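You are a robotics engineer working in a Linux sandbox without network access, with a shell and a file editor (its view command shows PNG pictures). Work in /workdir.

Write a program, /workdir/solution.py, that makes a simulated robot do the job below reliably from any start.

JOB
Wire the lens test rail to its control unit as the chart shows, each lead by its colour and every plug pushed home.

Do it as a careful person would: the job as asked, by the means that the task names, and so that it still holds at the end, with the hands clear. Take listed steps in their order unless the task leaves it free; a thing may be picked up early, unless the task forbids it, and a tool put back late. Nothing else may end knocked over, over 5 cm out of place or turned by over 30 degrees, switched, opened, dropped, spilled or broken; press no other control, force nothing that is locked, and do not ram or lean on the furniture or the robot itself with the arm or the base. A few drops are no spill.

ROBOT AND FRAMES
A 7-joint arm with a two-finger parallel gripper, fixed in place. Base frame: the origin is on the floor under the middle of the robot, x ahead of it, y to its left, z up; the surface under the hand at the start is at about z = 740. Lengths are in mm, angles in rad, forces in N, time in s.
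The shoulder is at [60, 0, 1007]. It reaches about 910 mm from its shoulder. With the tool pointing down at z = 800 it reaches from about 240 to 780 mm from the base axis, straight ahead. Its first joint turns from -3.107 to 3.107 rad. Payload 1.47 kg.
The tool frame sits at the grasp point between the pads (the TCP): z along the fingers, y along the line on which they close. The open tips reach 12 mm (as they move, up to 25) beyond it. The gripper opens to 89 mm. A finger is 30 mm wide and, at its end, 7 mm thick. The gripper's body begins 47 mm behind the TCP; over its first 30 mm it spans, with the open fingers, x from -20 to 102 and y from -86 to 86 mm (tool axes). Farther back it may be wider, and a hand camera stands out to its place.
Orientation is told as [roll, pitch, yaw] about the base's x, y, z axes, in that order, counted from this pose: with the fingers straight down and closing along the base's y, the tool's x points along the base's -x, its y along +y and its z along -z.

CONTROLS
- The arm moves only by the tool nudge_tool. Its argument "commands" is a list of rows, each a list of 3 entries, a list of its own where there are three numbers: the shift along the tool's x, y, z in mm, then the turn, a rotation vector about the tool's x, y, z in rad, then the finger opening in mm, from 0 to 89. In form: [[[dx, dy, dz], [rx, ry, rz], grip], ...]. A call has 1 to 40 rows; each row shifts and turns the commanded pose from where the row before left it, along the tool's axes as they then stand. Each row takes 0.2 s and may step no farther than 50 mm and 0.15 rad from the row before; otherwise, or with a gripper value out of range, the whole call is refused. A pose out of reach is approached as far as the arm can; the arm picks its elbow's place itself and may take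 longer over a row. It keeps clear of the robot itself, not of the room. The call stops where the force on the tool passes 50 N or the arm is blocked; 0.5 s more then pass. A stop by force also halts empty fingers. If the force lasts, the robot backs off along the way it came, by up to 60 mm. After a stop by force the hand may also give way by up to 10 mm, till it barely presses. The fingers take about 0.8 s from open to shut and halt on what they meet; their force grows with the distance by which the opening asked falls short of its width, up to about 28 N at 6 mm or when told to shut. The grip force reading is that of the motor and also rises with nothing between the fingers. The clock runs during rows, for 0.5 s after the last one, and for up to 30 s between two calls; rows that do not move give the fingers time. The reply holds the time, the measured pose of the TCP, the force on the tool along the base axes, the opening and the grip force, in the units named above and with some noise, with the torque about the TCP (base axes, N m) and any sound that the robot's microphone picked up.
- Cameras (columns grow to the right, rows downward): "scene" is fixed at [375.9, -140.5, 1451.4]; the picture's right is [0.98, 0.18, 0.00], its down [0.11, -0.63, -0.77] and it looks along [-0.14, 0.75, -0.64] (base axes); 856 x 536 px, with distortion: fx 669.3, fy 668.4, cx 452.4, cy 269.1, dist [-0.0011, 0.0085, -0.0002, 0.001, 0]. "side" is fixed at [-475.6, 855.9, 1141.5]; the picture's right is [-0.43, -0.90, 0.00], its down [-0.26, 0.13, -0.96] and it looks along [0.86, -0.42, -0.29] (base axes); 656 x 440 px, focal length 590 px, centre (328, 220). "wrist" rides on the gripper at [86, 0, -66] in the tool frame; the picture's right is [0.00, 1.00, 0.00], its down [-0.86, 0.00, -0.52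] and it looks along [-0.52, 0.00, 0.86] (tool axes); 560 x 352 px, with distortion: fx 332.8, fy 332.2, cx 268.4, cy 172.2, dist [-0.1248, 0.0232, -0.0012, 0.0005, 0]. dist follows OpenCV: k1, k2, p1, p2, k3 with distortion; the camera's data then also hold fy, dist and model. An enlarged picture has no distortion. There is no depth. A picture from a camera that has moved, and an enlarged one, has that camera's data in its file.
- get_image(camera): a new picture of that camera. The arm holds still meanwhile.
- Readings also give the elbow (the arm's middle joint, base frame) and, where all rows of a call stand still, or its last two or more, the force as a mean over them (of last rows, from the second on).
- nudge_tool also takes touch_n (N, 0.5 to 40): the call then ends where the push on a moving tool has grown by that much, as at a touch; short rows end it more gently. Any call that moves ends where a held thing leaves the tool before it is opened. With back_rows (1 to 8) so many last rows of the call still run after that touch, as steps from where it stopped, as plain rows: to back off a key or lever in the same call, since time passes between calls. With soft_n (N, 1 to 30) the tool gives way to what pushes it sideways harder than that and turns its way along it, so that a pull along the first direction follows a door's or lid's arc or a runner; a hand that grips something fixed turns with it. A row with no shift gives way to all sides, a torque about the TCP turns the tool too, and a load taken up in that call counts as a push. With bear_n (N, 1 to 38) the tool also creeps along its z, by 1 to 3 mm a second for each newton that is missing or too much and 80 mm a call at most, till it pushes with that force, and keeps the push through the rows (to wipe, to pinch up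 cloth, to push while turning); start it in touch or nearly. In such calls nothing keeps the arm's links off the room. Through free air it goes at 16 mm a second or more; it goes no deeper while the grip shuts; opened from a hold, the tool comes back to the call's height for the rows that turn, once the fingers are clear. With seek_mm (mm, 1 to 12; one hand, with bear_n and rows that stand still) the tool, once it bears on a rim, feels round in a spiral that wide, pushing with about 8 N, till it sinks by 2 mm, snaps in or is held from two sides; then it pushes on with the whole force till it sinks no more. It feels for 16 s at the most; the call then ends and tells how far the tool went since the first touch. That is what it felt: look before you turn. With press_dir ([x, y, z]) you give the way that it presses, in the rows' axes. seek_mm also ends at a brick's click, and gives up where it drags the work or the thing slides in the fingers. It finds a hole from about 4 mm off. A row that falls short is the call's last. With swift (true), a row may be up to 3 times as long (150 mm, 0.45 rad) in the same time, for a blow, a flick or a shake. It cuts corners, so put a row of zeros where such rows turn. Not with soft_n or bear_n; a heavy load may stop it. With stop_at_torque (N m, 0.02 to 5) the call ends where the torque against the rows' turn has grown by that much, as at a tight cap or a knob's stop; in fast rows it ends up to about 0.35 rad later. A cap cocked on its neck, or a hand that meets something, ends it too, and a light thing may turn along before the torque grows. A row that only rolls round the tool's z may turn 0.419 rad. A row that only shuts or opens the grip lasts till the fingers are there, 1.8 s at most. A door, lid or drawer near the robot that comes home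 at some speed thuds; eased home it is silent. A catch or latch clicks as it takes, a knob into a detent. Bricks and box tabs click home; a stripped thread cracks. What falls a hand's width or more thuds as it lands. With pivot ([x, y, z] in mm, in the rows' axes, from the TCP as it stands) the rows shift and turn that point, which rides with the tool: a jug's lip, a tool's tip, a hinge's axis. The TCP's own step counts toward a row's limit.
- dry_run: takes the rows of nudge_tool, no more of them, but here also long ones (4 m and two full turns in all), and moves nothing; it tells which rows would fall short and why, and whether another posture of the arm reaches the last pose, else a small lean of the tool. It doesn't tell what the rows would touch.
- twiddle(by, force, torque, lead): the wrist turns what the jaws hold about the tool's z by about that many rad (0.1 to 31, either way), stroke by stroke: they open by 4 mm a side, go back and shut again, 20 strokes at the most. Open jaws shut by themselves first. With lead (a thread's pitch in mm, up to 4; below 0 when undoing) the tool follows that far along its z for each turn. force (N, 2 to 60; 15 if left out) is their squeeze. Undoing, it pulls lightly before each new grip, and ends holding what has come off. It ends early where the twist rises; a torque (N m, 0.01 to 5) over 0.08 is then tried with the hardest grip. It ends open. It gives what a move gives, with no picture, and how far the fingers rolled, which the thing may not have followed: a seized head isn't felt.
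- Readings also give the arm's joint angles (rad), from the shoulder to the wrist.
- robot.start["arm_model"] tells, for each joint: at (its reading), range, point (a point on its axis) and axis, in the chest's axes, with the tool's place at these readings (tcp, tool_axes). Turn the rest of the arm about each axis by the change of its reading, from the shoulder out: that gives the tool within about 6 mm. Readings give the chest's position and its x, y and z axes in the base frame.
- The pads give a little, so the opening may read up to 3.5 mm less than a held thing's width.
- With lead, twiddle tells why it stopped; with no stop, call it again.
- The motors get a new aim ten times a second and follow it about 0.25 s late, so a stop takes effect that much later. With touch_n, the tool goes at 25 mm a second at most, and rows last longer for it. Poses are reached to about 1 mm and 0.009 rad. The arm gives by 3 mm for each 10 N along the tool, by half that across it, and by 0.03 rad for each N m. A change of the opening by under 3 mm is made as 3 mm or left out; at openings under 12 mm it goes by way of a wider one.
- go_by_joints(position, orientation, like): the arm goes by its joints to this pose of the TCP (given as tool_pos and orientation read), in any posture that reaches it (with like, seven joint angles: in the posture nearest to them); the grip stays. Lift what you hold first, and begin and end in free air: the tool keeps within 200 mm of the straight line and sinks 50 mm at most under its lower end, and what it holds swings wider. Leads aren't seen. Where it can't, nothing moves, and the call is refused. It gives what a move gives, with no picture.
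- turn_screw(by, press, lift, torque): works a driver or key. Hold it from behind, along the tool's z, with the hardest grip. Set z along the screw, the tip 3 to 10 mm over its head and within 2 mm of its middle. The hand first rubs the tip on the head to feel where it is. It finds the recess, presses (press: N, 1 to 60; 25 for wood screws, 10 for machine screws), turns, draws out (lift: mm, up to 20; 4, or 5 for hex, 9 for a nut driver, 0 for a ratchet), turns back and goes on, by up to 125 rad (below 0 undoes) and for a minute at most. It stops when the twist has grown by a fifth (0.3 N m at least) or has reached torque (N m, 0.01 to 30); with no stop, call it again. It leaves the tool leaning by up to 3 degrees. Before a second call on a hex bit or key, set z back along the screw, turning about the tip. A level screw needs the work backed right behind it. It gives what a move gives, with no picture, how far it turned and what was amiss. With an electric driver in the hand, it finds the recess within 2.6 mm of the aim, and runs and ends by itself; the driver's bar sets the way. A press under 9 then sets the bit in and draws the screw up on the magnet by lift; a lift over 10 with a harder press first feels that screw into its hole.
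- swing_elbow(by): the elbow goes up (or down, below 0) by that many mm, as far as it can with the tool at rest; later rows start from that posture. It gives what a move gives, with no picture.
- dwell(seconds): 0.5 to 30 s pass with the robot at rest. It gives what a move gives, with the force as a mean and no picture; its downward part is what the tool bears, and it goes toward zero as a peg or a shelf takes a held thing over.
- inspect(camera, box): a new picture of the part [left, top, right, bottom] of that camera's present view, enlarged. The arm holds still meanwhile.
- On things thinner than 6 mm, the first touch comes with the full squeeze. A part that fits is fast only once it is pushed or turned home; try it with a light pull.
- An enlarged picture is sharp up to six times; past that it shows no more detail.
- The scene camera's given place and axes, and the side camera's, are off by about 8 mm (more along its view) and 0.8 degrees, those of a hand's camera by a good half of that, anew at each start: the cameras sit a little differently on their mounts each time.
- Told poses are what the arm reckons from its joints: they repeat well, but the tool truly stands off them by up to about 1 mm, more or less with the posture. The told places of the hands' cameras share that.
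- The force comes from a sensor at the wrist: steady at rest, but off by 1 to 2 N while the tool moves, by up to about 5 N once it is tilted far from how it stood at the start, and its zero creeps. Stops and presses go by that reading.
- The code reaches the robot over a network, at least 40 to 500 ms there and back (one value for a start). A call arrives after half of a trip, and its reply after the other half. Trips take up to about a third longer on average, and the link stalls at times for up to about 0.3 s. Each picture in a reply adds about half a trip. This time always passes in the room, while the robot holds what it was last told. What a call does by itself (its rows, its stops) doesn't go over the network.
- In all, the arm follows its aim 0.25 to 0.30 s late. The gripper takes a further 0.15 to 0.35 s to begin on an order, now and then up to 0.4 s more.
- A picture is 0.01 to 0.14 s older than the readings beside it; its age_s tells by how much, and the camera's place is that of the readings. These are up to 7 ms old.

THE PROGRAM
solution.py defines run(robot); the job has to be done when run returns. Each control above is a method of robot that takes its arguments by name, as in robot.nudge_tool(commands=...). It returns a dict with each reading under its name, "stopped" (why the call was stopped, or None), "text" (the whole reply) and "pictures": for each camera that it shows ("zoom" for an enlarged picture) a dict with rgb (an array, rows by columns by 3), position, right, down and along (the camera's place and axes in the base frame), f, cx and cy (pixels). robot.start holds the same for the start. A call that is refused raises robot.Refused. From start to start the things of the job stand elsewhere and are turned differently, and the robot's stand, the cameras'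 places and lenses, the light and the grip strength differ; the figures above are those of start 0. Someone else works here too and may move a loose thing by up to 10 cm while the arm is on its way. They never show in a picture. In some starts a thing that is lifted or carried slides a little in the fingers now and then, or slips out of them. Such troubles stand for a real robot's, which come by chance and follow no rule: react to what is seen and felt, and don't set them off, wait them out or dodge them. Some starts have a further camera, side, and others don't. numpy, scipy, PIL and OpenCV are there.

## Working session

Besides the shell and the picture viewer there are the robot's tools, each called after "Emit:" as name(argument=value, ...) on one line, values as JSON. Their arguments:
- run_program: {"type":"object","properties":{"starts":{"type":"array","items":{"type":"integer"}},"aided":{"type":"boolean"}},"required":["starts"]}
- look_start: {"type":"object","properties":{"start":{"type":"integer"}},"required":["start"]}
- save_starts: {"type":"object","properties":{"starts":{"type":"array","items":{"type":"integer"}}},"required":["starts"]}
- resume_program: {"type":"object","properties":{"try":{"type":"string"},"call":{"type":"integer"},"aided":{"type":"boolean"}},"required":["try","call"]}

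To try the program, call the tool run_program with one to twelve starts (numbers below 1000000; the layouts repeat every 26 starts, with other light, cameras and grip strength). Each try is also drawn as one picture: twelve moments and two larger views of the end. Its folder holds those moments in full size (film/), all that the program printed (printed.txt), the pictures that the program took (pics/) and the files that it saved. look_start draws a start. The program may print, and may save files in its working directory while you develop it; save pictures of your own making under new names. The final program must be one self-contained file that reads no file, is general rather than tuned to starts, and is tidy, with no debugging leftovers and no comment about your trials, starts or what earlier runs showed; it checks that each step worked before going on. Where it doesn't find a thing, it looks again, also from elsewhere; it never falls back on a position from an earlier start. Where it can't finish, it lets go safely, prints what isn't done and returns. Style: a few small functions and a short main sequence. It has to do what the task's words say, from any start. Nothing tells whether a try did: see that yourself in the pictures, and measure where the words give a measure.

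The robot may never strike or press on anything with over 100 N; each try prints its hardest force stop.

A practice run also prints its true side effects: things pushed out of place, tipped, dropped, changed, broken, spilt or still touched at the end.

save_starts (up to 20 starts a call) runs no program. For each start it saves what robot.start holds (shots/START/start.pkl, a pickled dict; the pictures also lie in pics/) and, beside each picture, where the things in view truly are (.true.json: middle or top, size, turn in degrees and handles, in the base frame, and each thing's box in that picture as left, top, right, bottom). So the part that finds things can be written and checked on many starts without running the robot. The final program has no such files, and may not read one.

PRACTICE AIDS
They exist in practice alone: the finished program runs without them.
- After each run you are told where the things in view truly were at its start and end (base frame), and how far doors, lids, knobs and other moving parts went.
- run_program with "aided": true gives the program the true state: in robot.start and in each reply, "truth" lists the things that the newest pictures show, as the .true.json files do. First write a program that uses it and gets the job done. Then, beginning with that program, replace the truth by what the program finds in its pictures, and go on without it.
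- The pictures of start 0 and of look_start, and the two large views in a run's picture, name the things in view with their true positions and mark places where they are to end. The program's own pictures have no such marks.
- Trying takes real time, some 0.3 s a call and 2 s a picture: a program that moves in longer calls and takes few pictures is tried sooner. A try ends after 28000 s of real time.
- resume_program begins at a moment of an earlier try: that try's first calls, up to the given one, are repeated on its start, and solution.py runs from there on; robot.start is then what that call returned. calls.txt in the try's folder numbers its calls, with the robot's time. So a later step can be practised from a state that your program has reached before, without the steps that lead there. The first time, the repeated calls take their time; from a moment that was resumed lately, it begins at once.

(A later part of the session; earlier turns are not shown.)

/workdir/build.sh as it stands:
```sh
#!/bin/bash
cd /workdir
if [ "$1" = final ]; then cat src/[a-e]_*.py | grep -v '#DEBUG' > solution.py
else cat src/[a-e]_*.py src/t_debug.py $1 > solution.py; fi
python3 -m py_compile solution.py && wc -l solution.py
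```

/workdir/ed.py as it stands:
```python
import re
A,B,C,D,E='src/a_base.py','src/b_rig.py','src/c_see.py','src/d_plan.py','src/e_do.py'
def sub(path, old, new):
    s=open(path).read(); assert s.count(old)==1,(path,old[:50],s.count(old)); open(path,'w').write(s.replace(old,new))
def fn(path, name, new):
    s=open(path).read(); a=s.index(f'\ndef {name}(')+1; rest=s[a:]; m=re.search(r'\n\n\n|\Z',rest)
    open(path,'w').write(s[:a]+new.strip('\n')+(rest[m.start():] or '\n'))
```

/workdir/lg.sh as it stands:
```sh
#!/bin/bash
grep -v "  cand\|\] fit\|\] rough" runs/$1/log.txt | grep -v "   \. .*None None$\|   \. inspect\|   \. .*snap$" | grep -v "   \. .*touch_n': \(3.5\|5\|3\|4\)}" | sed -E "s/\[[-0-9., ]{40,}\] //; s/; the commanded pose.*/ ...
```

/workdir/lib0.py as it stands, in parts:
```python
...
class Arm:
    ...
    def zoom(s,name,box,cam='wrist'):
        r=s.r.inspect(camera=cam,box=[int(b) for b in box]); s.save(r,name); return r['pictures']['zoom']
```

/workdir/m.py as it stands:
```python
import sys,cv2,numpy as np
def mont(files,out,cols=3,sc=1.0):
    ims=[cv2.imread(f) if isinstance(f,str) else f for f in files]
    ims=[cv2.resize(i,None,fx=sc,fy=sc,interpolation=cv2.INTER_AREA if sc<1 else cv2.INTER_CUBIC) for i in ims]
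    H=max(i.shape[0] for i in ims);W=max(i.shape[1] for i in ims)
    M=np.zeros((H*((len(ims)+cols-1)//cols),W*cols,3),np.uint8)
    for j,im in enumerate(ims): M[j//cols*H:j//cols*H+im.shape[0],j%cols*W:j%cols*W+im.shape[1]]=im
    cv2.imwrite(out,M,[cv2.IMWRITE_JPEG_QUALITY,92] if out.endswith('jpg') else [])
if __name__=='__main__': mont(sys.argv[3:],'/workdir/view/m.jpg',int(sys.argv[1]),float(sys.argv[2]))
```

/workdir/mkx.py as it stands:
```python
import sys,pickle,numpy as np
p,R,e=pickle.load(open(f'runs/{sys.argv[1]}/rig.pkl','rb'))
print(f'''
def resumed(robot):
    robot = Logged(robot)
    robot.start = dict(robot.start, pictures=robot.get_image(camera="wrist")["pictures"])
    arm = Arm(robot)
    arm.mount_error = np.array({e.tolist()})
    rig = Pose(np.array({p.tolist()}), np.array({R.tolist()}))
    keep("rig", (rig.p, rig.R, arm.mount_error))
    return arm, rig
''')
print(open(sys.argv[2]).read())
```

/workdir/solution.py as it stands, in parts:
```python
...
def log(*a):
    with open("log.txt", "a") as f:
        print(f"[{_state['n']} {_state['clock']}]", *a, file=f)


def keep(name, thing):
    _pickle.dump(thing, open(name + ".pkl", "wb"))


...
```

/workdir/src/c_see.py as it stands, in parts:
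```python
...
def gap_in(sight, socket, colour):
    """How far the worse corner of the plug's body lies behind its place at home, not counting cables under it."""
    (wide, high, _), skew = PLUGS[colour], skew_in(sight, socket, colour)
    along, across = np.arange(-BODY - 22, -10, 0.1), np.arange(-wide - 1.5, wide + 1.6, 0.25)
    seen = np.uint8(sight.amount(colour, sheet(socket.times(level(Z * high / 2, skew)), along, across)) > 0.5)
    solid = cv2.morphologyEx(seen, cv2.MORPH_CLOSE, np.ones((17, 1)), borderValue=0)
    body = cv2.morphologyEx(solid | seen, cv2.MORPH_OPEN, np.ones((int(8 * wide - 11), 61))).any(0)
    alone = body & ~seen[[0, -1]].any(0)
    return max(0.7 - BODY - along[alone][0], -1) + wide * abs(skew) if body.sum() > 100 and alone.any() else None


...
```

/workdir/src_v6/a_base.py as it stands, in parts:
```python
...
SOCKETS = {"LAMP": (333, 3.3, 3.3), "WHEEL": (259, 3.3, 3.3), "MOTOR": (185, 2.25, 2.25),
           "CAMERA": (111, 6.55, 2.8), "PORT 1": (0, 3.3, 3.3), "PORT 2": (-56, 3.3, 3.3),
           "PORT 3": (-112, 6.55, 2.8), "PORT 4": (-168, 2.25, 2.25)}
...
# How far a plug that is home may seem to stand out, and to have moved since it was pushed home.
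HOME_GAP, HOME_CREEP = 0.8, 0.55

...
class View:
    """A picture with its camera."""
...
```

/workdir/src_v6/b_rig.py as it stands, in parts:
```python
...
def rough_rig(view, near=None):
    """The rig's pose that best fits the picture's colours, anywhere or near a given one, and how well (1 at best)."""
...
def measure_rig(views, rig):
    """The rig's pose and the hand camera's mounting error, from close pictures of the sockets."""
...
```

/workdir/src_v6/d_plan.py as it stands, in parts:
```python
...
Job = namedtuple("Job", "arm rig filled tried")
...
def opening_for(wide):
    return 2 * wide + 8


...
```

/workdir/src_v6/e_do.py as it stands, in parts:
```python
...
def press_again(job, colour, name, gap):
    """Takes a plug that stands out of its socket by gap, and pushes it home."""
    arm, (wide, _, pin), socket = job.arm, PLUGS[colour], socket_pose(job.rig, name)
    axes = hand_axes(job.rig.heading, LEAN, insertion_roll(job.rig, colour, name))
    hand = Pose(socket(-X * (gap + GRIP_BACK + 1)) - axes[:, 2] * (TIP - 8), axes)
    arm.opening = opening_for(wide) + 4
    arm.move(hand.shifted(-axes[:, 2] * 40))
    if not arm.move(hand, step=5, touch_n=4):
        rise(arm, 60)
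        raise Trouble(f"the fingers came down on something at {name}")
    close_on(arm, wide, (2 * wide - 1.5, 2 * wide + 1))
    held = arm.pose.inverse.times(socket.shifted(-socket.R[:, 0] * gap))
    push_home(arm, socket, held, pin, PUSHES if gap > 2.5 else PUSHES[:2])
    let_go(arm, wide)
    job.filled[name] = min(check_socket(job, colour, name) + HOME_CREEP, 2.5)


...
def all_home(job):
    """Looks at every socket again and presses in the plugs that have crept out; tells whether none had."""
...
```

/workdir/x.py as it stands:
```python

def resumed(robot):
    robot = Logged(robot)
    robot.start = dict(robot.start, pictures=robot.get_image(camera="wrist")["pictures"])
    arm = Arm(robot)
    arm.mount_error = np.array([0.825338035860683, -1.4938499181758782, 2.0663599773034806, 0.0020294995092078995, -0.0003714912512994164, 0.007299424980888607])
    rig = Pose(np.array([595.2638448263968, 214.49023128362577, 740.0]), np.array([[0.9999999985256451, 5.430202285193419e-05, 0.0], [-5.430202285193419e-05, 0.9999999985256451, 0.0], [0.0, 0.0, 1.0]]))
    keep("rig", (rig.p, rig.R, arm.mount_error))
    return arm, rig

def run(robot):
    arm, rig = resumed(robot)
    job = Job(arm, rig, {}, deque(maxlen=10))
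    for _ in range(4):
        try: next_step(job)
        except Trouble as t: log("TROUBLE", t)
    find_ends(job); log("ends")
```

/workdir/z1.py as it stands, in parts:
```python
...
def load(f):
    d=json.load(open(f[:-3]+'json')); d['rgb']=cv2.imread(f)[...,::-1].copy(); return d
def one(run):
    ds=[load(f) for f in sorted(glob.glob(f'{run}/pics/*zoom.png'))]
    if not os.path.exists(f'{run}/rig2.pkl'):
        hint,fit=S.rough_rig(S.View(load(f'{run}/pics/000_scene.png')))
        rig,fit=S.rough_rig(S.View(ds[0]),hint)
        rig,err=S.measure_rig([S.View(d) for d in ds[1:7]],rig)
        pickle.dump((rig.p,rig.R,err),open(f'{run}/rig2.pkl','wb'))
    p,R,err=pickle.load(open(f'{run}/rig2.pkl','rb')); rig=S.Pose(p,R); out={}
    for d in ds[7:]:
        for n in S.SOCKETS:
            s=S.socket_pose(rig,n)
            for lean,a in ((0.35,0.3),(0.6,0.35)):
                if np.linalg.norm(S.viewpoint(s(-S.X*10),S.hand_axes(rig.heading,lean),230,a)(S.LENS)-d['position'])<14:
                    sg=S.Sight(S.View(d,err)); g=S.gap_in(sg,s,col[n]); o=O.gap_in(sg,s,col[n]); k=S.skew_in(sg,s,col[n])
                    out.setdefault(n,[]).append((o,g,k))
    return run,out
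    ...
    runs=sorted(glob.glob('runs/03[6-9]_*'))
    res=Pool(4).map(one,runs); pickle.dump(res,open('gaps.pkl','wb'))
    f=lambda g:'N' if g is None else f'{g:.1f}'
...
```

```bash
cd /workdir && python3 - <<'EOF'
s=open('z1.py').read()
s=s.replace("""    if not os.path.exists(f'{run}/rig2.pkl'):""","""    if os.path.exists(f'{run}/rig.pkl'): os.system(f'cp {run}/rig.pkl {run}/rig2.pkl')
    if not os.path.exists(f'{run}/rig2.pkl'):""")
s=s.replace("""        rig,fit=S.rough_rig(S.View(ds[0]),hint)
        rig,err=S.measure_rig([S.View(d) for d in ds[1:7]],rig)
""","""        k=next(i for i,d in enumerate(ds) if d['f']>ds[0]['f']*1.05)
        if k>1: print(run,'glances',k,round(float(fit),2)); hint,fit=S.rough_rig(S.View(ds[k-2]))
        rig,fit=S.rough_rig(S.View(ds[k-1]),hint)
        try: rig,err=S.measure_rig([S.View(d) for d in ds[k:k+6]],rig)
        except S.Trouble as t: print(run,t,k,[round(d['f']) for d in ds[:10]]); return run,None
""")
s=s.replace("res=Pool(4).map(one,runs);","res=[r for r in Pool(4).map(one,runs) if r[1]];")
open('z1.py','w').write(s)
EOF
time python3 z1.py
```

```text
runs/038_start146 glances 3 0.78
036_start116 CAMERA 0.4>0.8(0.04) 0.2>0.7(0.05)
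036_start122 CAMERA 0.6>1.0(0.05) 0.6>0.9(0.03)
037_start137 PORT 1 -0.4>-0.4(0.00) 1.5>1.9(0.06) -0.1>-0.0(0.01) -0.1>-0.0(0.01)
037_start137 PORT 2 -0.5>-0.5(0.00) 0.7>1.1(0.06) -0.3>-0.3(0.00) -0.4>-0.4(0.00)
037_start141 PORT 1 0.1>0.2(0.01) -0.0>0.5(0.06) 0.3>0.7(0.06)
037_start141 PORT 4 0.9>0.9(0.00) 1.0>1.0(0.00) -0.1>0.2(0.03) -0.0>0.1(0.01)
037_start144 CAMERA 0.4>0.6(0.02) 0.6>1.2(0.06)
038_start146 PORT 3 0.7>0.8(0.01) 0.8>1.0(0.04)
038_start148 PORT 1 -0.0>-0.0(0.00) N>N(0.00) 1.0>1.1(-0.02) 0.1>0.2(0.01) 0.1>0.1(0.00) -0.0>-0.0(0.00)
038_start148 CAMERA 0.3>0.3(0.00) N>6.0(0.17) N>6.9(0.18) -0.1>-0.1(0.00) -0.0>0.1(0.01) -0.1>0.1(0.01)
038_start148 PORT 2 -0.1>0.2(-0.05) -0.1>0.3(-0.05) 2.2>2.8(-0.06) 0.1>0.2(-0.02) -0.3>-0.2(-0.02)
039_start104004 PORT 4 0.6>0.7(-0.01) 0.8>1.0(-0.03)
039_start130005 PORT 3 N>N(0.00) N>N(0.00) 0.3>0.3(0.00) 1.2>1.2(0.00) 0.6>0.7(0.01) 0.6>0.6(0.00)
039_start130005 PORT 1 -0.2>-0.1(0.01) 0.8>1.2(0.06) 0.1>0.1(0.00) 0.1>0.1(0.00)
039_start130005 WHEEL -0.1>-0.0(0.01) 2.6>3.2(0.10) 0.2>0.2(0.01) -0.3>-0.2(0.01)
039_start390008 PORT 3 N>N(0.00) N>N(0.00) N>N(0.00) -0.0>-0.0(-0.01) 20.0>20.0(-0.02) 0.5>0.5(0.00) 0.2>0.3(-0.01)
039_start390008 CAMERA 0.6>0.6(0.00) 0.4>1.2(0.06) 0.2>1.3(0.07)
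LAMP [-0.5 -0.4 -0.3  0.2  0.6] creep [-0.4 -0.2  0.1  0.3  0.4  0.7]
WHEEL [-0.5 -0.4 -0.   0.3  0.5] creep [-0.6 -0.3  0.   0.1  0.2  0.4]
MOTOR [-0.4 -0.3 -0.1  0.2  0.7] creep [-0.3 -0.2  0.   0.2  0.2  0.4]
CAMERA [-0.   0.1  0.4  0.6  1. ] creep [-0.5 -0.2  0.   0.1  0.3  0.7]
PORT 1 [-0.4 -0.3 -0.1  0.2  0.4] creep [-0.4 -0.3  0.   0.1  0.2  0.5]
PORT 2 [-0.5 -0.5 -0.1  0.3  0.7] creep [-0.4 -0.3  0.1  0.2  0.3  0.4]
PORT 3 [-0.2 -0.   0.3  0.6  0.9] creep [-0.5 -0.2  0.1  0.3  0.4  0.6]
PORT 4 [-0.7 -0.3 -0.1  0.4  0.9] creep [-0.8 -0.2  0.   0.3  0.3  0.5]
real	0m28.308s
user	0m52.739s
sys	0m2.220s
```

```bash
cd /workdir && python3 - <<'EOF'
from ed import *
sub(C,"np.ones((int(8 * wide - 11), 61))).any(0)","np.ones((int(8 * wide - 11), 61)), borderValue=0).any(0)")
sub(E,"arm.opening = opening_for(wide) + 4","arm.opening = opening_for(wide) + 4 + gap")
sub(A,"HOME_GAP, HOME_CREEP = 0.8, 0.55","HOME_GAP, HOME_CREEP = 0.8, 0.45")
EOF
./build.sh && python3 z1.py | grep -v "^0.*start1[0-4][0-79] " ; cat > e11.py <<'EOF'
def run(robot):
    arm, rig = resumed(robot)
    job = Job(arm, rig, {name: 0.8 for name in SOCKETS}, deque(maxlen=10))
    for _ in range(4):
        try:
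            if all_home(job): return print("home")
        except Trouble as t: print("TROUBLE", t)
EOF
cp runs/038_start148/rig2.pkl runs/038_start148/rig.pkl; python3 mkx.py 038_start148 e11.py > x.py && ./build.sh x.py
```

```text
1246 solution.py
038_start148 PORT 1 -0.0>-0.0(0.00) N>N(0.00) 1.0>1.1(-0.02) 0.1>0.2(0.01) 0.1>0.1(0.00) -0.0>-0.0(0.00)
038_start148 CAMERA 0.3>0.3(0.00) N>6.0(0.17) N>6.9(0.18) -0.1>-0.1(0.00) -0.0>0.1(0.01) -0.1>0.1(0.01)
038_start148 PORT 2 -0.1>0.2(-0.05) -0.1>0.3(-0.05) 2.2>2.8(-0.06) 0.1>0.2(-0.02) -0.3>-0.2(-0.02)
039_start104004 PORT 4 0.6>0.7(-0.01) 0.8>1.0(-0.03)
039_start130005 PORT 3 N>N(0.00) N>N(0.00) 0.3>0.3(0.00) 1.2>1.2(0.00) 0.6>0.7(0.01) 0.6>0.6(0.00)
039_start130005 PORT 1 -0.2>-0.1(0.01) 0.8>1.2(0.06) 0.1>0.1(0.00) 0.1>0.1(0.00)
039_start130005 WHEEL -0.1>-0.0(0.01) 2.6>3.2(0.10) 0.2>0.2(0.01) -0.3>-0.2(0.01)
039_start390008 PORT 3 N>N(0.00) N>N(0.00) N>N(0.00) -0.0>-0.0(-0.01) 20.0>0.3(-0.02) 0.5>0.5(0.00) 0.2>0.3(-0.01)
039_start390008 CAMERA 0.6>0.6(0.00) 0.4>1.2(0.06) 0.2>1.3(0.07)
LAMP [-0.5 -0.4 -0.3  0.2  0.6] creep [-0.4 -0.2  0.1  0.3  0.4  0.7]
WHEEL [-0.5 -0.4 -0.   0.3  0.5] creep [-0.6 -0.3  0.   0.1  0.2  0.4]
MOTOR [-0.4 -0.3 -0.1  0.2  0.7] creep [-0.3 -0.2  0.   0.2  0.2  0.4]
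CAMERA [-0.   0.1  0.4  0.6  1. ] creep [-0.5 -0.2  0.   0.1  0.3  0.7]
PORT 1 [-0.4 -0.3 -0.1  0.2  0.4] creep [-0.4 -0.3  0.   0.1  0.2  0.5]
PORT 2 [-0.5 -0.5 -0.1  0.3  0.7] creep [-0.4 -0.3  0.1  0.2  0.3  0.4]
PORT 3 [-0.2 -0.   0.3  0.6  0.9] creep [-0.5 -0.2  0.1  0.3  0.4  0.6]
PORT 4 [-0.7 -0.3 -0.1  0.4  0.9] creep [-0.8 -0.2  0.   0.3  0.3  0.5]
1264 solution.py
```

Emit:
resume_program(try="038_start148", call=351)

```text
start 148: the program ran to its end; ended at 837 s after 65 calls; force stops 0; side effects: none; picture: runs/040_start148/film.png
truly, at the start (base frame, mm): yellow lead middle [466.0, 43.0, 742.0]; yellow plug middle [468.0, 201.0, 746.0], turned -10.0 degrees; yellow plug middle [516.0, 192.0, 746.0], turned -10.0 degrees; red lead middle [474.0, 514.0, 743.0]; red plug middle [477.0, 356.0, 746.0], turned -170.0 degrees; red plug middle [525.0, 365.0, 746.0], turned -170.0 degrees; white lead middle [341.0, 70.0, 742.0]; white plug middle [339.0, 227.0, 745.0], turned -8.0 degrees; white plug middle [387.0, 221.0, 745.0], turned -8.0 degrees; blue lead middle [388.0, 500.0, 743.0]; blue plug middle [311.0, 359.0, 746.0], turned 159.0 degrees; blue plug middle [356.0, 344.0, 746.0], turned 160.0 degrees
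truly, at the end (base frame, mm): yellow lead middle [432.0, 299.0, 769.0]; yellow plug middle [530.0, 473.0, 788.0], turned -89.0 degrees; yellow plug middle [530.0, 214.0, 787.0], turned -90.0 degrees; red lead middle [440.0, 357.0, 768.0]; red plug middle [530.0, 159.0, 788.0], turned -92.0 degrees; red plug middle [530.0, 547.0, 788.0], turned -89.0 degrees; white lead middle [387.0, 210.0, 756.0]; white plug middle [529.0, 325.0, 787.0], turned -90.0 degrees; white plug middle [529.0, 102.0, 788.0], turned -90.0 degrees; blue lead middle [434.0, 223.0, 772.0]; blue plug middle [532.0, 46.0, 788.0], turned -90.0 degrees; blue plug middle [532.0, 398.0, 788.0], turned -88.0 degrees
CAMERA 0.8 6.0
home
```

```bash
cd /workdir && ./lg.sh 040_start148 120 | sed -n 5,20p; cp -r src src_v7; ./build.sh final && cp solution.py final_v7.py && awk 'length>120{print FILENAME": "FNR": "length}' solution.py; grep -c "DEBUG\|keep(\| log(" solution.py
```

```text
16 gap CAMERA 6.0
19 width 17.2
20 push 7 [-6,0.1 0.1] [-6.1 -1.4 0.7] 
21 push 12 [-6,0.2 0.1] [-12.4 -1.9 1.4] 
22 push 16 [-5.4 0.1 -0,] [-15,-0.8 -0.3] 
23 push 20 [-1.2 -0.1 0.4] [-20.8 -2.1 2.6] 
24 push 20 [-1,-0.1 0.5] [-17.5 1.5 -2.3] 
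25 push 22 [-1,-0,0.4] [-20.9 -1.6 2.3] 
26 push 25 [-0.8 -0.1 0.6] [-24.3 -0.7 1.1] 
27 push 1.5 [-1.3 0.2 0.3] [-1.6 -1.1 0.8] 
32 gap CAMERA 0.7
35 gap PORT 3 0.3
38 gap MOTOR 0.1
41 gap PORT 4 -0.0
44 gap WHEEL -0.2
47 gap PORT 1 0.2
1189 solution.py
0
```

Emit:
run_program(starts=[2608,5205,7818,10412,13007,15623,18224,20803,23419,28621,31214,33816])

```text
start 2608: the program ran to its end; ended at 753 s after 447 calls; force stops 0; side effects: none; picture: runs/041_start2608/film.png
truly, at the start (base frame, mm): yellow lead middle [535.0, 185.0, 743.0]; yellow plug middle [446.0, 312.0, 746.0], turned 31.0 degrees; yellow plug middle [485.0, 334.0, 746.0], turned 20.0 degrees; red lead middle [216.0, 631.0, 742.0]; red plug middle [290.0, 492.0, 746.0], turned -143.0 degrees; red plug middle [328.0, 521.0, 746.0], turned -143.0 degrees; white lead middle [495.0, 138.0, 742.0]; white plug middle [372.0, 239.0, 745.0], turned 41.0 degrees; white plug middle [411.0, 269.0, 745.0], turned 33.0 degrees; blue lead middle [52.0, 465.0, 720.0]; blue plug middle [198.0, 412.0, 746.0], turned -96.0 degrees; blue plug middle [204.0, 460.0, 746.0], turned -96.0 degrees
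truly, at the end (base frame, mm): yellow lead middle [292.0, 427.0, 761.0]; yellow plug middle [252.0, 638.0, 788.0], turned -45.0 degrees; yellow plug middle [435.0, 455.0, 787.0], turned -45.0 degrees; red lead middle [265.0, 504.0, 769.0]; red plug middle [475.0, 416.0, 788.0], turned 135.0 degrees; red plug middle [200.0, 691.0, 788.0], turned -45.0 degrees; white lead middle [354.0, 343.0, 761.0]; white plug middle [356.0, 534.0, 788.0], turned -45.0 degrees; white plug middle [514.0, 376.0, 788.0], turned -45.0 degrees; blue lead middle [331.0, 388.0, 764.0]; blue plug middle [555.0, 338.0, 788.0], turned -46.0 degrees; blue plug middle [306.0, 588.0, 788.0], turned -45.0 degrees
Trying again: the blue plug is not in MOTOR
Trying again: the blue plug is not in PORT 4
All four leads are wired and every plug is home.

start 5205: the program ran to its end; ended at 620 s after 331 calls; force stops 0; side effects: none; picture: runs/041_start5205/film.png
truly, at the start (base frame, mm): yellow lead middle [510.0, 52.0, 744.0]; yellow plug middle [506.0, 209.0, 746.0], turned -8.0 degrees; yellow plug middle [554.0, 205.0, 746.0], turned -5.0 degrees; red lead middle [491.0, 563.0, 743.0]; red plug middle [486.0, 413.0, 746.0], turned 172.0 degrees; red plug middle [529.0, 407.0, 746.0], turned -173.0 degrees; white lead middle [465.0, 116.0, 743.0]; white plug middle [371.0, 242.0, 745.0], turned 30.0 degrees; white plug middle [412.0, 265.0, 745.0], turned 23.0 degrees; blue lead middle [444.0, 535.0, 743.0]; blue plug middle [378.0, 388.0, 746.0], turned 161.0 degrees; blue plug middle [423.0, 378.0, 746.0], turned 169.0 degrees
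truly, at the end (base frame, mm): yellow lead middle [464.0, 296.0, 761.0]; yellow plug middle [580.0, 473.0, 788.0], turned -91.0 degrees; yellow plug middle [580.0, 214.0, 788.0], turned -89.0 degrees; red lead middle [480.0, 351.0, 763.0]; red plug middle [580.0, 158.0, 787.0], turned -91.0 degrees; red plug middle [580.0, 547.0, 788.0], turned -89.0 degrees; white lead middle [459.0, 189.0, 757.0]; white plug middle [580.0, 325.0, 788.0], turned -90.0 degrees; white plug middle [579.0, 102.0, 788.0], turned -90.0 degrees; blue lead middle [470.0, 235.0, 765.0]; blue plug middle [582.0, 46.0, 788.0], turned -90.0 degrees; blue plug middle [582.0, 399.0, 788.0], turned -90.0 degrees
Trying again: the fingers came down on something
All four leads are wired and every plug is home.

start 7818: the program ran to its end; ended at 803 s after 445 calls; force stops 0; side effects: none; picture: runs/041_start7818/film.png
truly, at the start (base frame, mm): yellow lead middle [466.0, 43.0, 742.0]; yellow plug middle [468.0, 201.0, 746.0], turned -10.0 degrees; yellow plug middle [516.0, 192.0, 746.0], turned -10.0 degrees; red lead middle [474.0, 514.0, 743.0]; red plug middle [477.0, 356.0, 746.0], turned -170.0 degrees; red plug middle [525.0, 365.0, 746.0], turned -170.0 degrees; white lead middle [341.0, 70.0, 742.0]; white plug middle [339.0, 227.0, 745.0], turned -8.0 degrees; white plug middle [387.0, 221.0, 745.0], turned -8.0 degrees; blue lead middle [388.0, 500.0, 743.0]; blue plug middle [311.0, 359.0, 746.0], turned 159.0 degrees; blue plug middle [356.0, 344.0, 746.0], turned 160.0 degrees
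truly, at the end (base frame, mm): yellow lead middle [425.0, 332.0, 782.0]; yellow plug middle [530.0, 214.0, 788.0], turned -90.0 degrees; yellow plug middle [530.0, 473.0, 788.0], turned -90.0 degrees; red lead middle [444.0, 355.0, 762.0]; red plug middle [530.0, 158.0, 787.0], turned -90.0 degrees; red plug middle [530.0, 547.0, 787.0], turned -89.0 degrees; white lead middle [391.0, 239.0, 759.0]; white plug middle [529.0, 325.0, 788.0], turned -90.0 degrees; white plug middle [529.0, 102.0, 788.0], turned -90.0 degrees; blue lead middle [415.0, 238.0, 765.0]; blue plug middle [532.0, 46.0, 788.0], turned -91.0 degrees; blue plug middle [532.0, 399.0, 788.0], turned -89.0 degrees
Trying again: the blue plug is not in MOTOR
Trying again: the fingers came down on something
All four leads are wired and every plug is home.

start 10412: the program ran to its end; ended at 696 s after 370 calls; force stops 0; side effects: none; picture: runs/041_start10412/film.png
truly, at the start (base frame, mm): yellow lead middle [568.0, 128.0, 743.0]; yellow plug middle [532.0, 281.0, 746.0], turned 5.0 degrees; yellow plug middle [580.0, 285.0, 746.0], turned 4.0 degrees; red lead middle [472.0, 539.0, 742.0]; red plug middle [482.0, 382.0, 746.0], turned -168.0 degrees; red plug middle [529.0, 392.0, 746.0], turned -168.0 degrees; white lead middle [397.0, 94.0, 742.0]; white plug middle [395.0, 252.0, 745.0], turned -8.0 degrees; white plug middle [442.0, 245.0, 745.0], turned -8.0 degrees; blue lead middle [347.0, 517.0, 740.0]; blue plug middle [386.0, 362.0, 746.0], turned -156.0 degrees; blue plug middle [430.0, 381.0, 746.0], turned -156.0 degrees
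truly, at the end (base frame, mm): yellow lead middle [465.0, 291.0, 765.0]; yellow plug middle [580.0, 473.0, 789.0], turned -90.0 degrees; yellow plug middle [580.0, 214.0, 788.0], turned -90.0 degrees; red lead middle [469.0, 351.0, 762.0]; red plug middle [580.0, 158.0, 788.0], turned -90.0 degrees; red plug middle [580.0, 547.0, 788.0], turned -90.0 degrees; white lead middle [441.0, 212.0, 758.0]; white plug middle [579.0, 325.0, 788.0], turned -90.0 degrees; white plug middle [579.0, 102.0, 788.0], turned -90.0 degrees; blue lead middle [458.0, 227.0, 763.0]; blue plug middle [582.0, 46.0, 788.0], turned -90.0 degrees; blue plug middle [582.0, 399.0, 788.0], turned -90.0 degrees
All four leads are wired and every plug is home.

start 13007: the program ran to its end; ended at 802 s after 429 calls; force stops 0; side effects: none; picture: runs/041_start13007/film.png
truly, at the start (base frame, mm): yellow lead middle [446.0, 245.0, 743.0]; yellow plug middle [394.0, 392.0, 746.0], turned 9.0 degrees; yellow plug middle [442.0, 404.0, 746.0], turned 12.0 degrees; red lead middle [244.0, 571.0, 742.0]; red plug middle [339.0, 454.0, 746.0], turned -146.0 degrees; red plug middle [379.0, 481.0, 746.0], turned -146.0 degrees; white lead middle [399.0, 280.0, 744.0]; white plug middle [258.0, 349.0, 745.0], turned 58.0 degrees; white plug middle [284.0, 388.0, 745.0], turned 51.0 degrees; blue lead middle [52.0, 469.0, 723.0]; blue plug middle [200.0, 418.0, 746.0], turned -96.0 degrees; blue plug middle [205.0, 466.0, 746.0], turned -95.0 degrees
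truly, at the end (base frame, mm): yellow lead middle [205.0, 512.0, 767.0]; yellow plug middle [217.0, 674.0, 788.0], turned -45.0 degrees; yellow plug middle [400.0, 490.0, 787.0], turned -45.0 degrees; red lead middle [229.0, 529.0, 755.0]; red plug middle [440.0, 451.0, 787.0], turned -45.0 degrees; red plug middle [165.0, 726.0, 788.0], turned -44.0 degrees; white lead middle [303.0, 393.0, 756.0]; white plug middle [321.0, 569.0, 787.0], turned -45.0 degrees; white plug middle [478.0, 411.0, 788.0], turned -47.0 degrees; blue lead middle [306.0, 415.0, 759.0]; blue plug middle [520.0, 373.0, 788.0], turned -45.0 degrees; blue plug middle [271.0, 623.0, 788.0], turned -44.0 degrees
Trying again: the fingers came down on something
Trying again: the fingers came down on something
All four leads are wired and every plug is home.

start 15623: the program ran to its end; ended at 515 s after 289 calls; force stops 0; side effects: none; picture: runs/041_start15623/film.png
truly, at the start (base frame, mm): yellow lead middle [386.0, 250.0, 743.0]; yellow plug middle [304.0, 384.0, 746.0], turned 23.0 degrees; yellow plug middle [350.0, 404.0, 746.0], turned 21.0 degrees; red lead middle [98.0, 636.0, 742.0]; red plug middle [173.0, 498.0, 747.0], turned -143.0 degrees; red plug middle [211.0, 527.0, 746.0], turned -143.0 degrees; white lead middle [334.0, 207.0, 742.0]; white plug middle [224.0, 321.0, 745.0], turned 36.0 degrees; white plug middle [264.0, 347.0, 745.0], turned 32.0 degrees; blue lead middle [128.0, 503.0, 742.0]; blue plug middle [226.0, 436.0, 746.0], turned -164.0 degrees; blue plug middle [272.0, 450.0, 746.0], turned -164.0 degrees
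truly, at the end (base frame, mm): yellow lead middle [212.0, 431.0, 764.0]; yellow plug middle [182.0, 638.0, 788.0], turned -43.0 degrees; yellow plug middle [364.0, 455.0, 787.0], turned -45.0 degrees; red lead middle [192.0, 476.0, 764.0]; red plug middle [404.0, 416.0, 788.0], turned -46.0 degrees; red plug middle [129.0, 691.0, 788.0], turned -45.0 degrees; white lead middle [251.0, 369.0, 760.0]; white plug middle [286.0, 533.0, 788.0], turned -45.0 degrees; white plug middle [444.0, 376.0, 788.0], turned -45.0 degrees; blue lead middle [271.0, 402.0, 768.0]; blue plug middle [235.0, 588.0, 788.0], turned -45.0 degrees; blue plug middle [484.0, 338.0, 788.0], turned -46.0 degrees
All four leads are wired and every plug is home.

start 18224: the program ran to its end; ended at 551 s after 314 calls; force stops 0; side effects: none; picture: runs/041_start18224/film.png
truly, at the start (base frame, mm): yellow lead middle [416.0, 278.0, 742.0]; yellow plug middle [276.0, 358.0, 746.0], turned 43.0 degrees; yellow plug middle [312.0, 390.0, 746.0], turned 43.0 degrees; red lead middle [112.0, 566.0, 742.0]; red plug middle [249.0, 487.0, 746.0], turned -111.0 degrees; red plug middle [266.0, 532.0, 746.0], turned -111.0 degrees; white lead middle [413.0, 91.0, 742.0]; white plug middle [342.0, 231.0, 745.0], turned 18.0 degrees; white plug middle [388.0, 246.0, 745.0], turned 18.0 degrees; blue lead middle [13.0, 513.0, 742.0]; blue plug middle [131.0, 404.0, 746.0], turned -124.0 degrees; blue plug middle [158.0, 444.0, 746.0], turned -124.0 degrees
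truly, at the end (base frame, mm): yellow lead middle [220.0, 405.0, 759.0]; yellow plug middle [217.0, 603.0, 788.0], turned -45.0 degrees; yellow plug middle [400.0, 420.0, 788.0], turned -45.0 degrees; red lead middle [226.0, 439.0, 762.0]; red plug middle [439.0, 380.0, 788.0], turned -45.0 degrees; red plug middle [164.0, 655.0, 788.0], turned -45.0 degrees; white lead middle [304.0, 313.0, 760.0]; white plug middle [321.0, 498.0, 788.0], turned -45.0 degrees; white plug middle [479.0, 341.0, 788.0], turned -45.0 degrees; blue lead middle [301.0, 344.0, 764.0]; blue plug middle [520.0, 303.0, 788.0], turned -45.0 degrees; blue plug middle [271.0, 552.0, 788.0], turned -45.0 degrees
All four leads are wired and every plug is home.

start 20803: the program ran to its end; ended at 546 s after 302 calls; force stops 0; side effects: none; picture: runs/041_start20803/film.png
truly, at the start (base frame, mm): yellow lead middle [392.0, 318.0, 742.0]; yellow plug middle [293.0, 440.0, 746.0], turned 30.0 degrees; yellow plug middle [334.0, 464.0, 746.0], turned 30.0 degrees; red lead middle [109.0, 641.0, 742.0]; red plug middle [226.0, 535.0, 746.0], turned -123.0 degrees; red plug middle [252.0, 576.0, 746.0], turned -123.0 degrees; white lead middle [289.0, 328.0, 742.0]; white plug middle [168.0, 429.0, 745.0], turned 41.0 degrees; white plug middle [204.0, 461.0, 745.0], turned 41.0 degrees; blue lead middle [-33.0, 651.0, 742.0]; blue plug middle [95.0, 555.0, 746.0], turned -119.0 degrees; blue plug middle [117.0, 597.0, 746.0], turned -117.0 degrees
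truly, at the end (base frame, mm): yellow lead middle [199.0, 508.0, 761.0]; yellow plug middle [181.0, 709.0, 788.0], turned -45.0 degrees; yellow plug middle [364.0, 526.0, 788.0], turned -45.0 degrees; red lead middle [189.0, 553.0, 765.0]; red plug middle [404.0, 487.0, 788.0], turned -45.0 degrees; red plug middle [129.0, 761.0, 788.0], turned -44.0 degrees; white lead middle [272.0, 417.0, 757.0]; white plug middle [286.0, 604.0, 788.0], turned -44.0 degrees; white plug middle [443.0, 447.0, 787.0], turned -45.0 degrees; blue lead middle [261.0, 456.0, 762.0]; blue plug middle [485.0, 409.0, 788.0], turned -45.0 degrees; blue plug middle [235.0, 658.0, 788.0], turned -45.0 degrees
Trying again: the fingers came down on something
All four leads are wired and every plug is home.

start 23419: the program ran to its end; ended at 778 s after 403 calls; force stops 0; side effects: none; picture: runs/041_start23419/film.png
truly, at the start (base frame, mm): yellow lead middle [472.0, 341.0, 742.0]; yellow plug middle [360.0, 429.0, 746.0], turned 65.0 degrees; yellow plug middle [380.0, 473.0, 746.0], turned 65.0 degrees; red lead middle [179.0, 685.0, 742.0]; red plug middle [241.0, 540.0, 746.0], turned -148.0 degrees; red plug middle [282.0, 565.0, 746.0], turned -148.0 degrees; white lead middle [518.0, 147.0, 742.0]; white plug middle [396.0, 247.0, 745.0], turned 42.0 degrees; white plug middle [432.0, 279.0, 745.0], turned 42.0 degrees; blue lead middle [139.0, 569.0, 742.0]; blue plug middle [203.0, 422.0, 746.0], turned -148.0 degrees; blue plug middle [244.0, 448.0, 746.0], turned -148.0 degrees
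truly, at the end (base frame, mm): yellow lead middle [265.0, 458.0, 762.0]; yellow plug middle [435.0, 455.0, 788.0], turned -45.0 degrees; yellow plug middle [252.0, 638.0, 788.0], turned -43.0 degrees; red lead middle [266.0, 488.0, 773.0]; red plug middle [475.0, 416.0, 788.0], turned -45.0 degrees; red plug middle [199.0, 691.0, 787.0], turned -46.0 degrees; white lead middle [343.0, 346.0, 759.0]; white plug middle [356.0, 534.0, 788.0], turned -45.0 degrees; white plug middle [514.0, 376.0, 788.0], turned -45.0 degrees; blue lead middle [341.0, 377.0, 760.0]; blue plug middle [556.0, 338.0, 788.0], turned -45.0 degrees; blue plug middle [306.0, 588.0, 788.0], turned -45.0 degrees
Trying again: the red plug does not lie free where it was expected
Trying again: the red lead does not lie free where it was seen
Trying again: the red lead does not lie free where it was seen
Trying again: the red lead does not lie free where it was seen
Trying again: the red lead does not lie free where it was seen
All four leads are wired and every plug is home.

start 28621: the program ran to its end; ended at 628 s after 368 calls; force stops 0; side effects: none; picture: runs/041_start28621/film.png
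truly, at the start (base frame, mm): yellow lead middle [485.0, -22.0, 742.0]; yellow plug middle [455.0, 133.0, 746.0], turned 2.0 degrees; yellow plug middle [503.0, 135.0, 746.0], turned 2.0 degrees; red lead middle [438.0, 510.0, 742.0]; red plug middle [466.0, 355.0, 746.0], turned -161.0 degrees; red plug middle [511.0, 370.0, 746.0], turned -161.0 degrees; white lead middle [360.0, -45.0, 742.0]; white plug middle [319.0, 107.0, 745.0], turned 6.0 degrees; white plug middle [367.0, 112.0, 745.0], turned 6.0 degrees; blue lead middle [352.0, 375.0, 742.0]; blue plug middle [314.0, 220.0, 746.0], turned 175.0 degrees; blue plug middle [361.0, 215.0, 746.0], turned 175.0 degrees
truly, at the end (base frame, mm): yellow lead middle [398.0, 261.0, 759.0]; yellow plug middle [530.0, 423.0, 788.0], turned -89.0 degrees; yellow plug middle [529.0, 164.0, 788.0], turned -90.0 degrees; red lead middle [423.0, 296.0, 766.0]; red plug middle [530.0, 108.0, 789.0], turned -90.0 degrees; red plug middle [530.0, 497.0, 788.0], turned -89.0 degrees; white lead middle [386.0, 154.0, 760.0]; white plug middle [529.0, 275.0, 788.0], turned -90.0 degrees; white plug middle [529.0, 52.0, 788.0], turned -90.0 degrees; blue lead middle [410.0, 192.0, 761.0]; blue plug middle [532.0, -4.0, 788.0], turned -91.0 degrees; blue plug middle [532.0, 349.0, 788.0], turned -90.0 degrees
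Looking for the rig again: too few sockets seen
All four leads are wired and every plug is home.

start 31214: the program ran to its end; ended at 577 s after 337 calls; force stops 0; side effects: none; picture: runs/041_start31214/film.png
truly, at the start (base frame, mm): yellow lead middle [472.0, 198.0, 742.0]; yellow plug middle [349.0, 297.0, 746.0], turned 42.0 degrees; yellow plug middle [385.0, 330.0, 746.0], turned 42.0 degrees; red lead middle [128.0, 535.0, 743.0]; red plug middle [220.0, 406.0, 746.0], turned -137.0 degrees; red plug middle [254.0, 440.0, 746.0], turned -136.0 degrees; white lead middle [362.0, 152.0, 742.0]; white plug middle [222.0, 223.0, 745.0], turned 54.0 degrees; white plug middle [250.0, 262.0, 745.0], turned 54.0 degrees; blue lead middle [61.0, 531.0, 743.0]; blue plug middle [98.0, 376.0, 746.0], turned -159.0 degrees; blue plug middle [142.0, 394.0, 746.0], turned -153.0 degrees
truly, at the end (base frame, mm): yellow lead middle [156.0, 401.0, 760.0]; yellow plug middle [146.0, 603.0, 788.0], turned 134.0 degrees; yellow plug middle [329.0, 420.0, 788.0], turned -45.0 degrees; red lead middle [169.0, 487.0, 767.0]; red plug middle [369.0, 380.0, 788.0], turned -46.0 degrees; red plug middle [94.0, 655.0, 788.0], turned -45.0 degrees; white lead middle [235.0, 312.0, 759.0]; white plug middle [251.0, 498.0, 787.0], turned -45.0 degrees; white plug middle [408.0, 340.0, 788.0], turned -45.0 degrees; blue lead middle [224.0, 364.0, 760.0]; blue plug middle [449.0, 303.0, 788.0], turned -45.0 degrees; blue plug middle [200.0, 552.0, 788.0], turned -45.0 degrees
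Trying again: the yellow plug is not in WHEEL
All four leads are wired and every plug is home.

start 33816: the program ran to its end; ended at 579 s after 324 calls; force stops 0; side effects: none; picture: runs/041_start33816/film.png
truly, at the start (base frame, mm): yellow lead middle [401.0, 268.0, 742.0]; yellow plug middle [307.0, 394.0, 746.0], turned 28.0 degrees; yellow plug middle [350.0, 417.0, 746.0], turned 28.0 degrees; red lead middle [153.0, 597.0, 744.0]; red plug middle [220.0, 459.0, 747.0], turned -141.0 degrees; red plug middle [268.0, 482.0, 746.0], turned -144.0 degrees; white lead middle [380.0, 170.0, 742.0]; white plug middle [256.0, 267.0, 745.0], turned 43.0 degrees; white plug middle [291.0, 300.0, 745.0], turned 43.0 degrees; blue lead middle [149.0, 516.0, 742.0]; blue plug middle [191.0, 360.0, 746.0], turned -157.0 degrees; blue plug middle [235.0, 381.0, 746.0], turned -156.0 degrees
truly, at the end (base frame, mm): yellow lead middle [168.0, 455.0, 765.0]; yellow plug middle [181.0, 638.0, 788.0], turned -45.0 degrees; yellow plug middle [364.0, 455.0, 788.0], turned -45.0 degrees; red lead middle [204.0, 488.0, 774.0]; red plug middle [404.0, 416.0, 789.0], turned -45.0 degrees; red plug middle [129.0, 691.0, 788.0], turned -44.0 degrees; white lead middle [272.0, 346.0, 759.0]; white plug middle [286.0, 533.0, 788.0], turned -45.0 degrees; white plug middle [444.0, 376.0, 788.0], turned -45.0 degrees; blue lead middle [279.0, 376.0, 761.0]; blue plug middle [484.0, 338.0, 788.0], turned -45.0 degrees; blue plug middle [235.0, 588.0, 788.0], turned -45.0 degrees
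Trying again: the fingers did not take what they should
All four leads are wired and every plug is home.
```

```bash
cd /workdir && cat > z2.py <<'EOF'
from z1 import *
from m import mont
for run in ('runs/041_start28621','runs/038_start146'):
    ds=[load(f) for f in sorted(glob.glob(f'{run}/pics/*zoom.png'))[:16]]
    sc=load(f'{run}/pics/000_scene.png')
    hint,fit=S.rough_rig(S.View(sc)); print(run,'scene',hint.p.round(),np.degrees(hint.heading).round(),round(float(fit),2))
    print([round(d['f']) for d in ds])
    for i,d in enumerate(ds):
        if d['f']<ds[0]['f']*1.05:
            a,fa=S.rough_rig(S.View(d),hint); b,fb=S.rough_rig(S.View(d))
            print(i,'near',a.p.round(),np.degrees(a.heading).round(1),round(float(fa),2),'free',b.p.round(),np.degrees(b.heading).round(1),round(float(fb),2))
    if '28621' in run:
        ims=[cv2.resize(d['rgb'][...,::-1],(420,264)) for d in [sc]+ds[:14]]
        mont(ims,'view/m.jpg',5,0.8)
EOF
python3 z2.py; head -30 runs/041_start28621/calls.txt | tr '\n' ';'
```

```text
runs/041_start28621 scene [581. 191. 740.] 0.0 0.86
[288, 447, 448, 447, 448, 449, 447, 288, 448, 449, 448, 447, 447, 449, 556, 554]
0 near [553. 229. 740.] -0.1 0.72 free [553. 229. 740.] -0.0 0.72
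7 near [551. 168. 740.] 1.1 0.76 free [551. 167. 740.] 1.2 0.76
runs/038_start146 scene [564. 626. 740.] 42.0 0.78
[288, 288, 288, 449, 446, 446, 449, 449, 447, 559, 556, 884, 716, 1108, 556, 554]
0 near [466. 534. 740.] 39.3 0.46 free [386. 454. 740.] 46.4 0.8
1 near [465. 546. 740.] 42.0 0.42 free [376. 470. 740.] 46.7 0.79
2 near [470. 533. 740.] 40.2 0.46 free [379. 461. 740.] 46.6 0.8
1 4.1 s go_by_joints;2 4.9 s nudge_tool;3 5.0 s inspect;4 8.0 s go_by_joints;5 8.8 s nudge_tool;6 8.9 s inspect;7 12.1 s go_by_joints;8 12.9 s nudge_tool;9 12.9 s inspect;10 15.3 s go_by_joints;11 16.1 s nudge_tool;12 16.2 s inspect;13 18.2 s go_by_joints;14 19.0 s nudge_tool;15 19.0 s inspect;16 21.2 s go_by_joints;17 22.1 s nudge_tool;18 22.1 s inspect;19 24.7 s go_by_joints;20 25.5 s nudge_tool;21 25.6 s inspect;22 30.3 s go_by_joints;23 31.1 s nudge_tool;24 31.2 s inspect;25 34.5 s go_by_joints;26 35.3 s nudge_tool;27 35.3 s inspect;28 38.6 s go_by_joints;29 39.4 s nudge_tool;30 39.4 s inspect;
```

View /workdir/view/m.jpg

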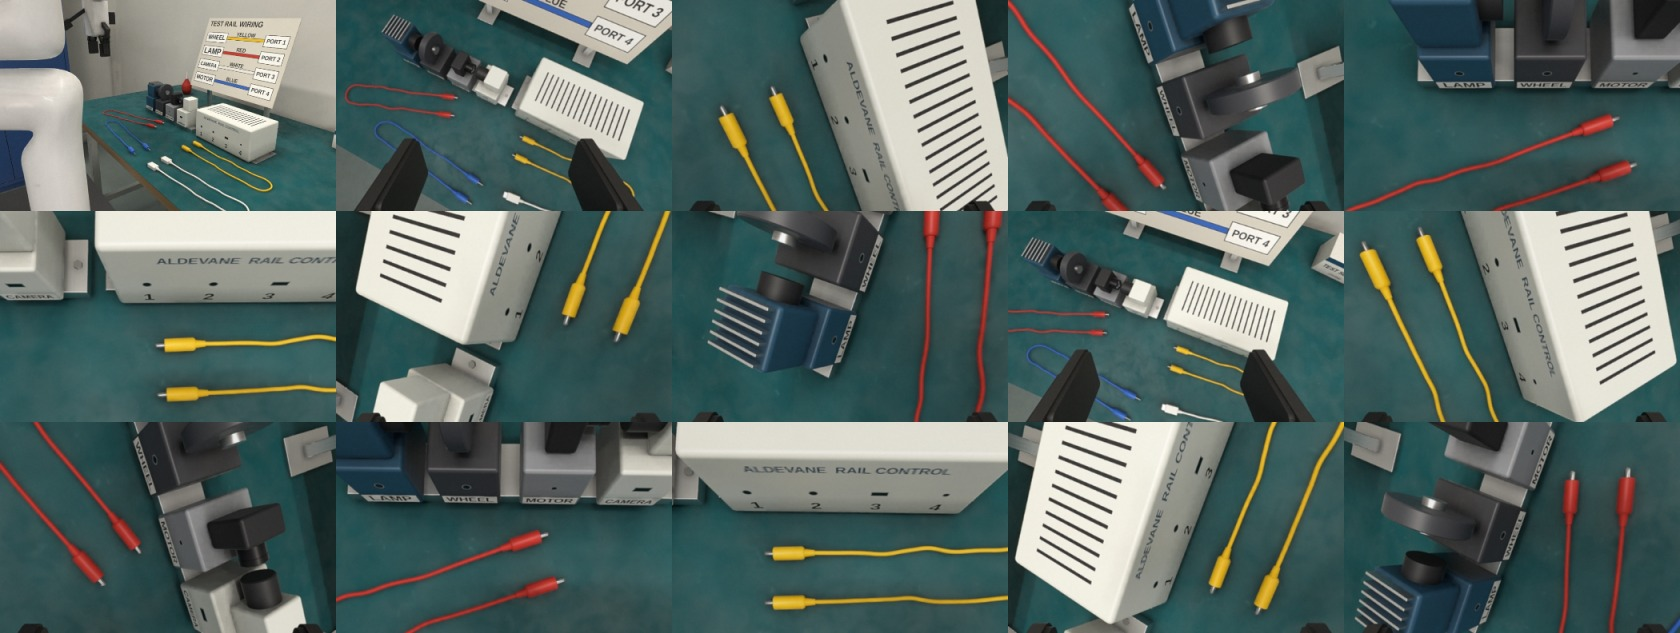

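```bash
cd /workdir && cat > z3.py <<'EOF'
from z1 import *
from m import mont
runs=sorted(glob.glob('runs/041_*'))
r='runs/041_start28621'
ds=[load(f) for f in sorted(glob.glob(f'{r}/pics/*zoom.png'))[:14]]
rig,err=S.measure_rig([S.View(d) for d in ds[8:14]],S.rough_rig(S.View(ds[7]))[0]); pickle.dump((rig.p,rig.R,err),open(f'{r}/rig2.pkl','wb'))
for run,out in Pool(4).map(one,runs):
    print(run[5:],[round(float(out[n][-1][1]),1) for n in S.SOCKETS], 'max skew deg',round(max(abs(np.degrees(out[n][-1][2])) for n in S.SOCKETS),1))
ims=[]
for run in runs:
    for f in sorted(glob.glob(f'{run}/pics/*zoom.png'))[-8:]:
        im=cv2.imread(f); h,w=im.shape[:2]; ims.append(cv2.resize(im[int(h*.15):int(h*.75),int(w*.36):int(w*.64)],(100,132)))
mont(ims,'view/m.jpg',16,1.0)
EOF
python3 z3.py; cmp solution.py final_v7.py && cmp solution.py runs/041_start2608/solution.py && echo same
```

```text
041_start10412 [-0.2, -0.1, -0.2, 0.4, -0.0, -0.2, 0.2, -0.1] max skew deg 0.6
041_start13007 [-0.1, 0.0, -0.1, 0.5, 0.2, 0.0, 0.7, -0.3] max skew deg 1.7
041_start15623 [-0.0, 0.3, -0.0, 0.5, 0.3, 0.4, 0.3, 0.6] max skew deg 2.3
041_start18224 [-0.2, -0.0, -0.3, 0.4, -0.1, 0.1, 0.6, 0.3] max skew deg 1.1
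041_start20803 [-0.4, -0.4, -0.4, 0.3, -0.3, -0.6, 0.2, -0.3] max skew deg 3.4
041_start23419 [-0.0, 0.3, -0.1, 0.1, -0.1, -0.2, -0.0, -0.2] max skew deg 4.0
041_start2608 [-0.2, 0.2, 0.4, 0.2, -0.0, -0.2, 0.2, 0.3] max skew deg 1.7
041_start28621 [-0.6, -0.4, -0.4, 0.3, 0.1, 0.2, 0.4, 0.3] max skew deg 1.1
041_start31214 [-0.2, -0.1, -0.1, 0.4, -0.2, -0.2, -0.0, -0.4] max skew deg 1.1
041_start33816 [-0.5, -0.3, -0.1, 0.3, 0.2, 0.3, 0.4, 0.8] max skew deg 2.3
041_start5205 [-0.5, -0.5, -0.4, 0.4, -0.4, -0.4, 0.1, -0.3] max skew deg 1.7
041_start7818 [0.2, 0.1, -0.2, 0.2, -0.0, 0.1, 0.6, 0.2] max skew deg 1.7
same
```

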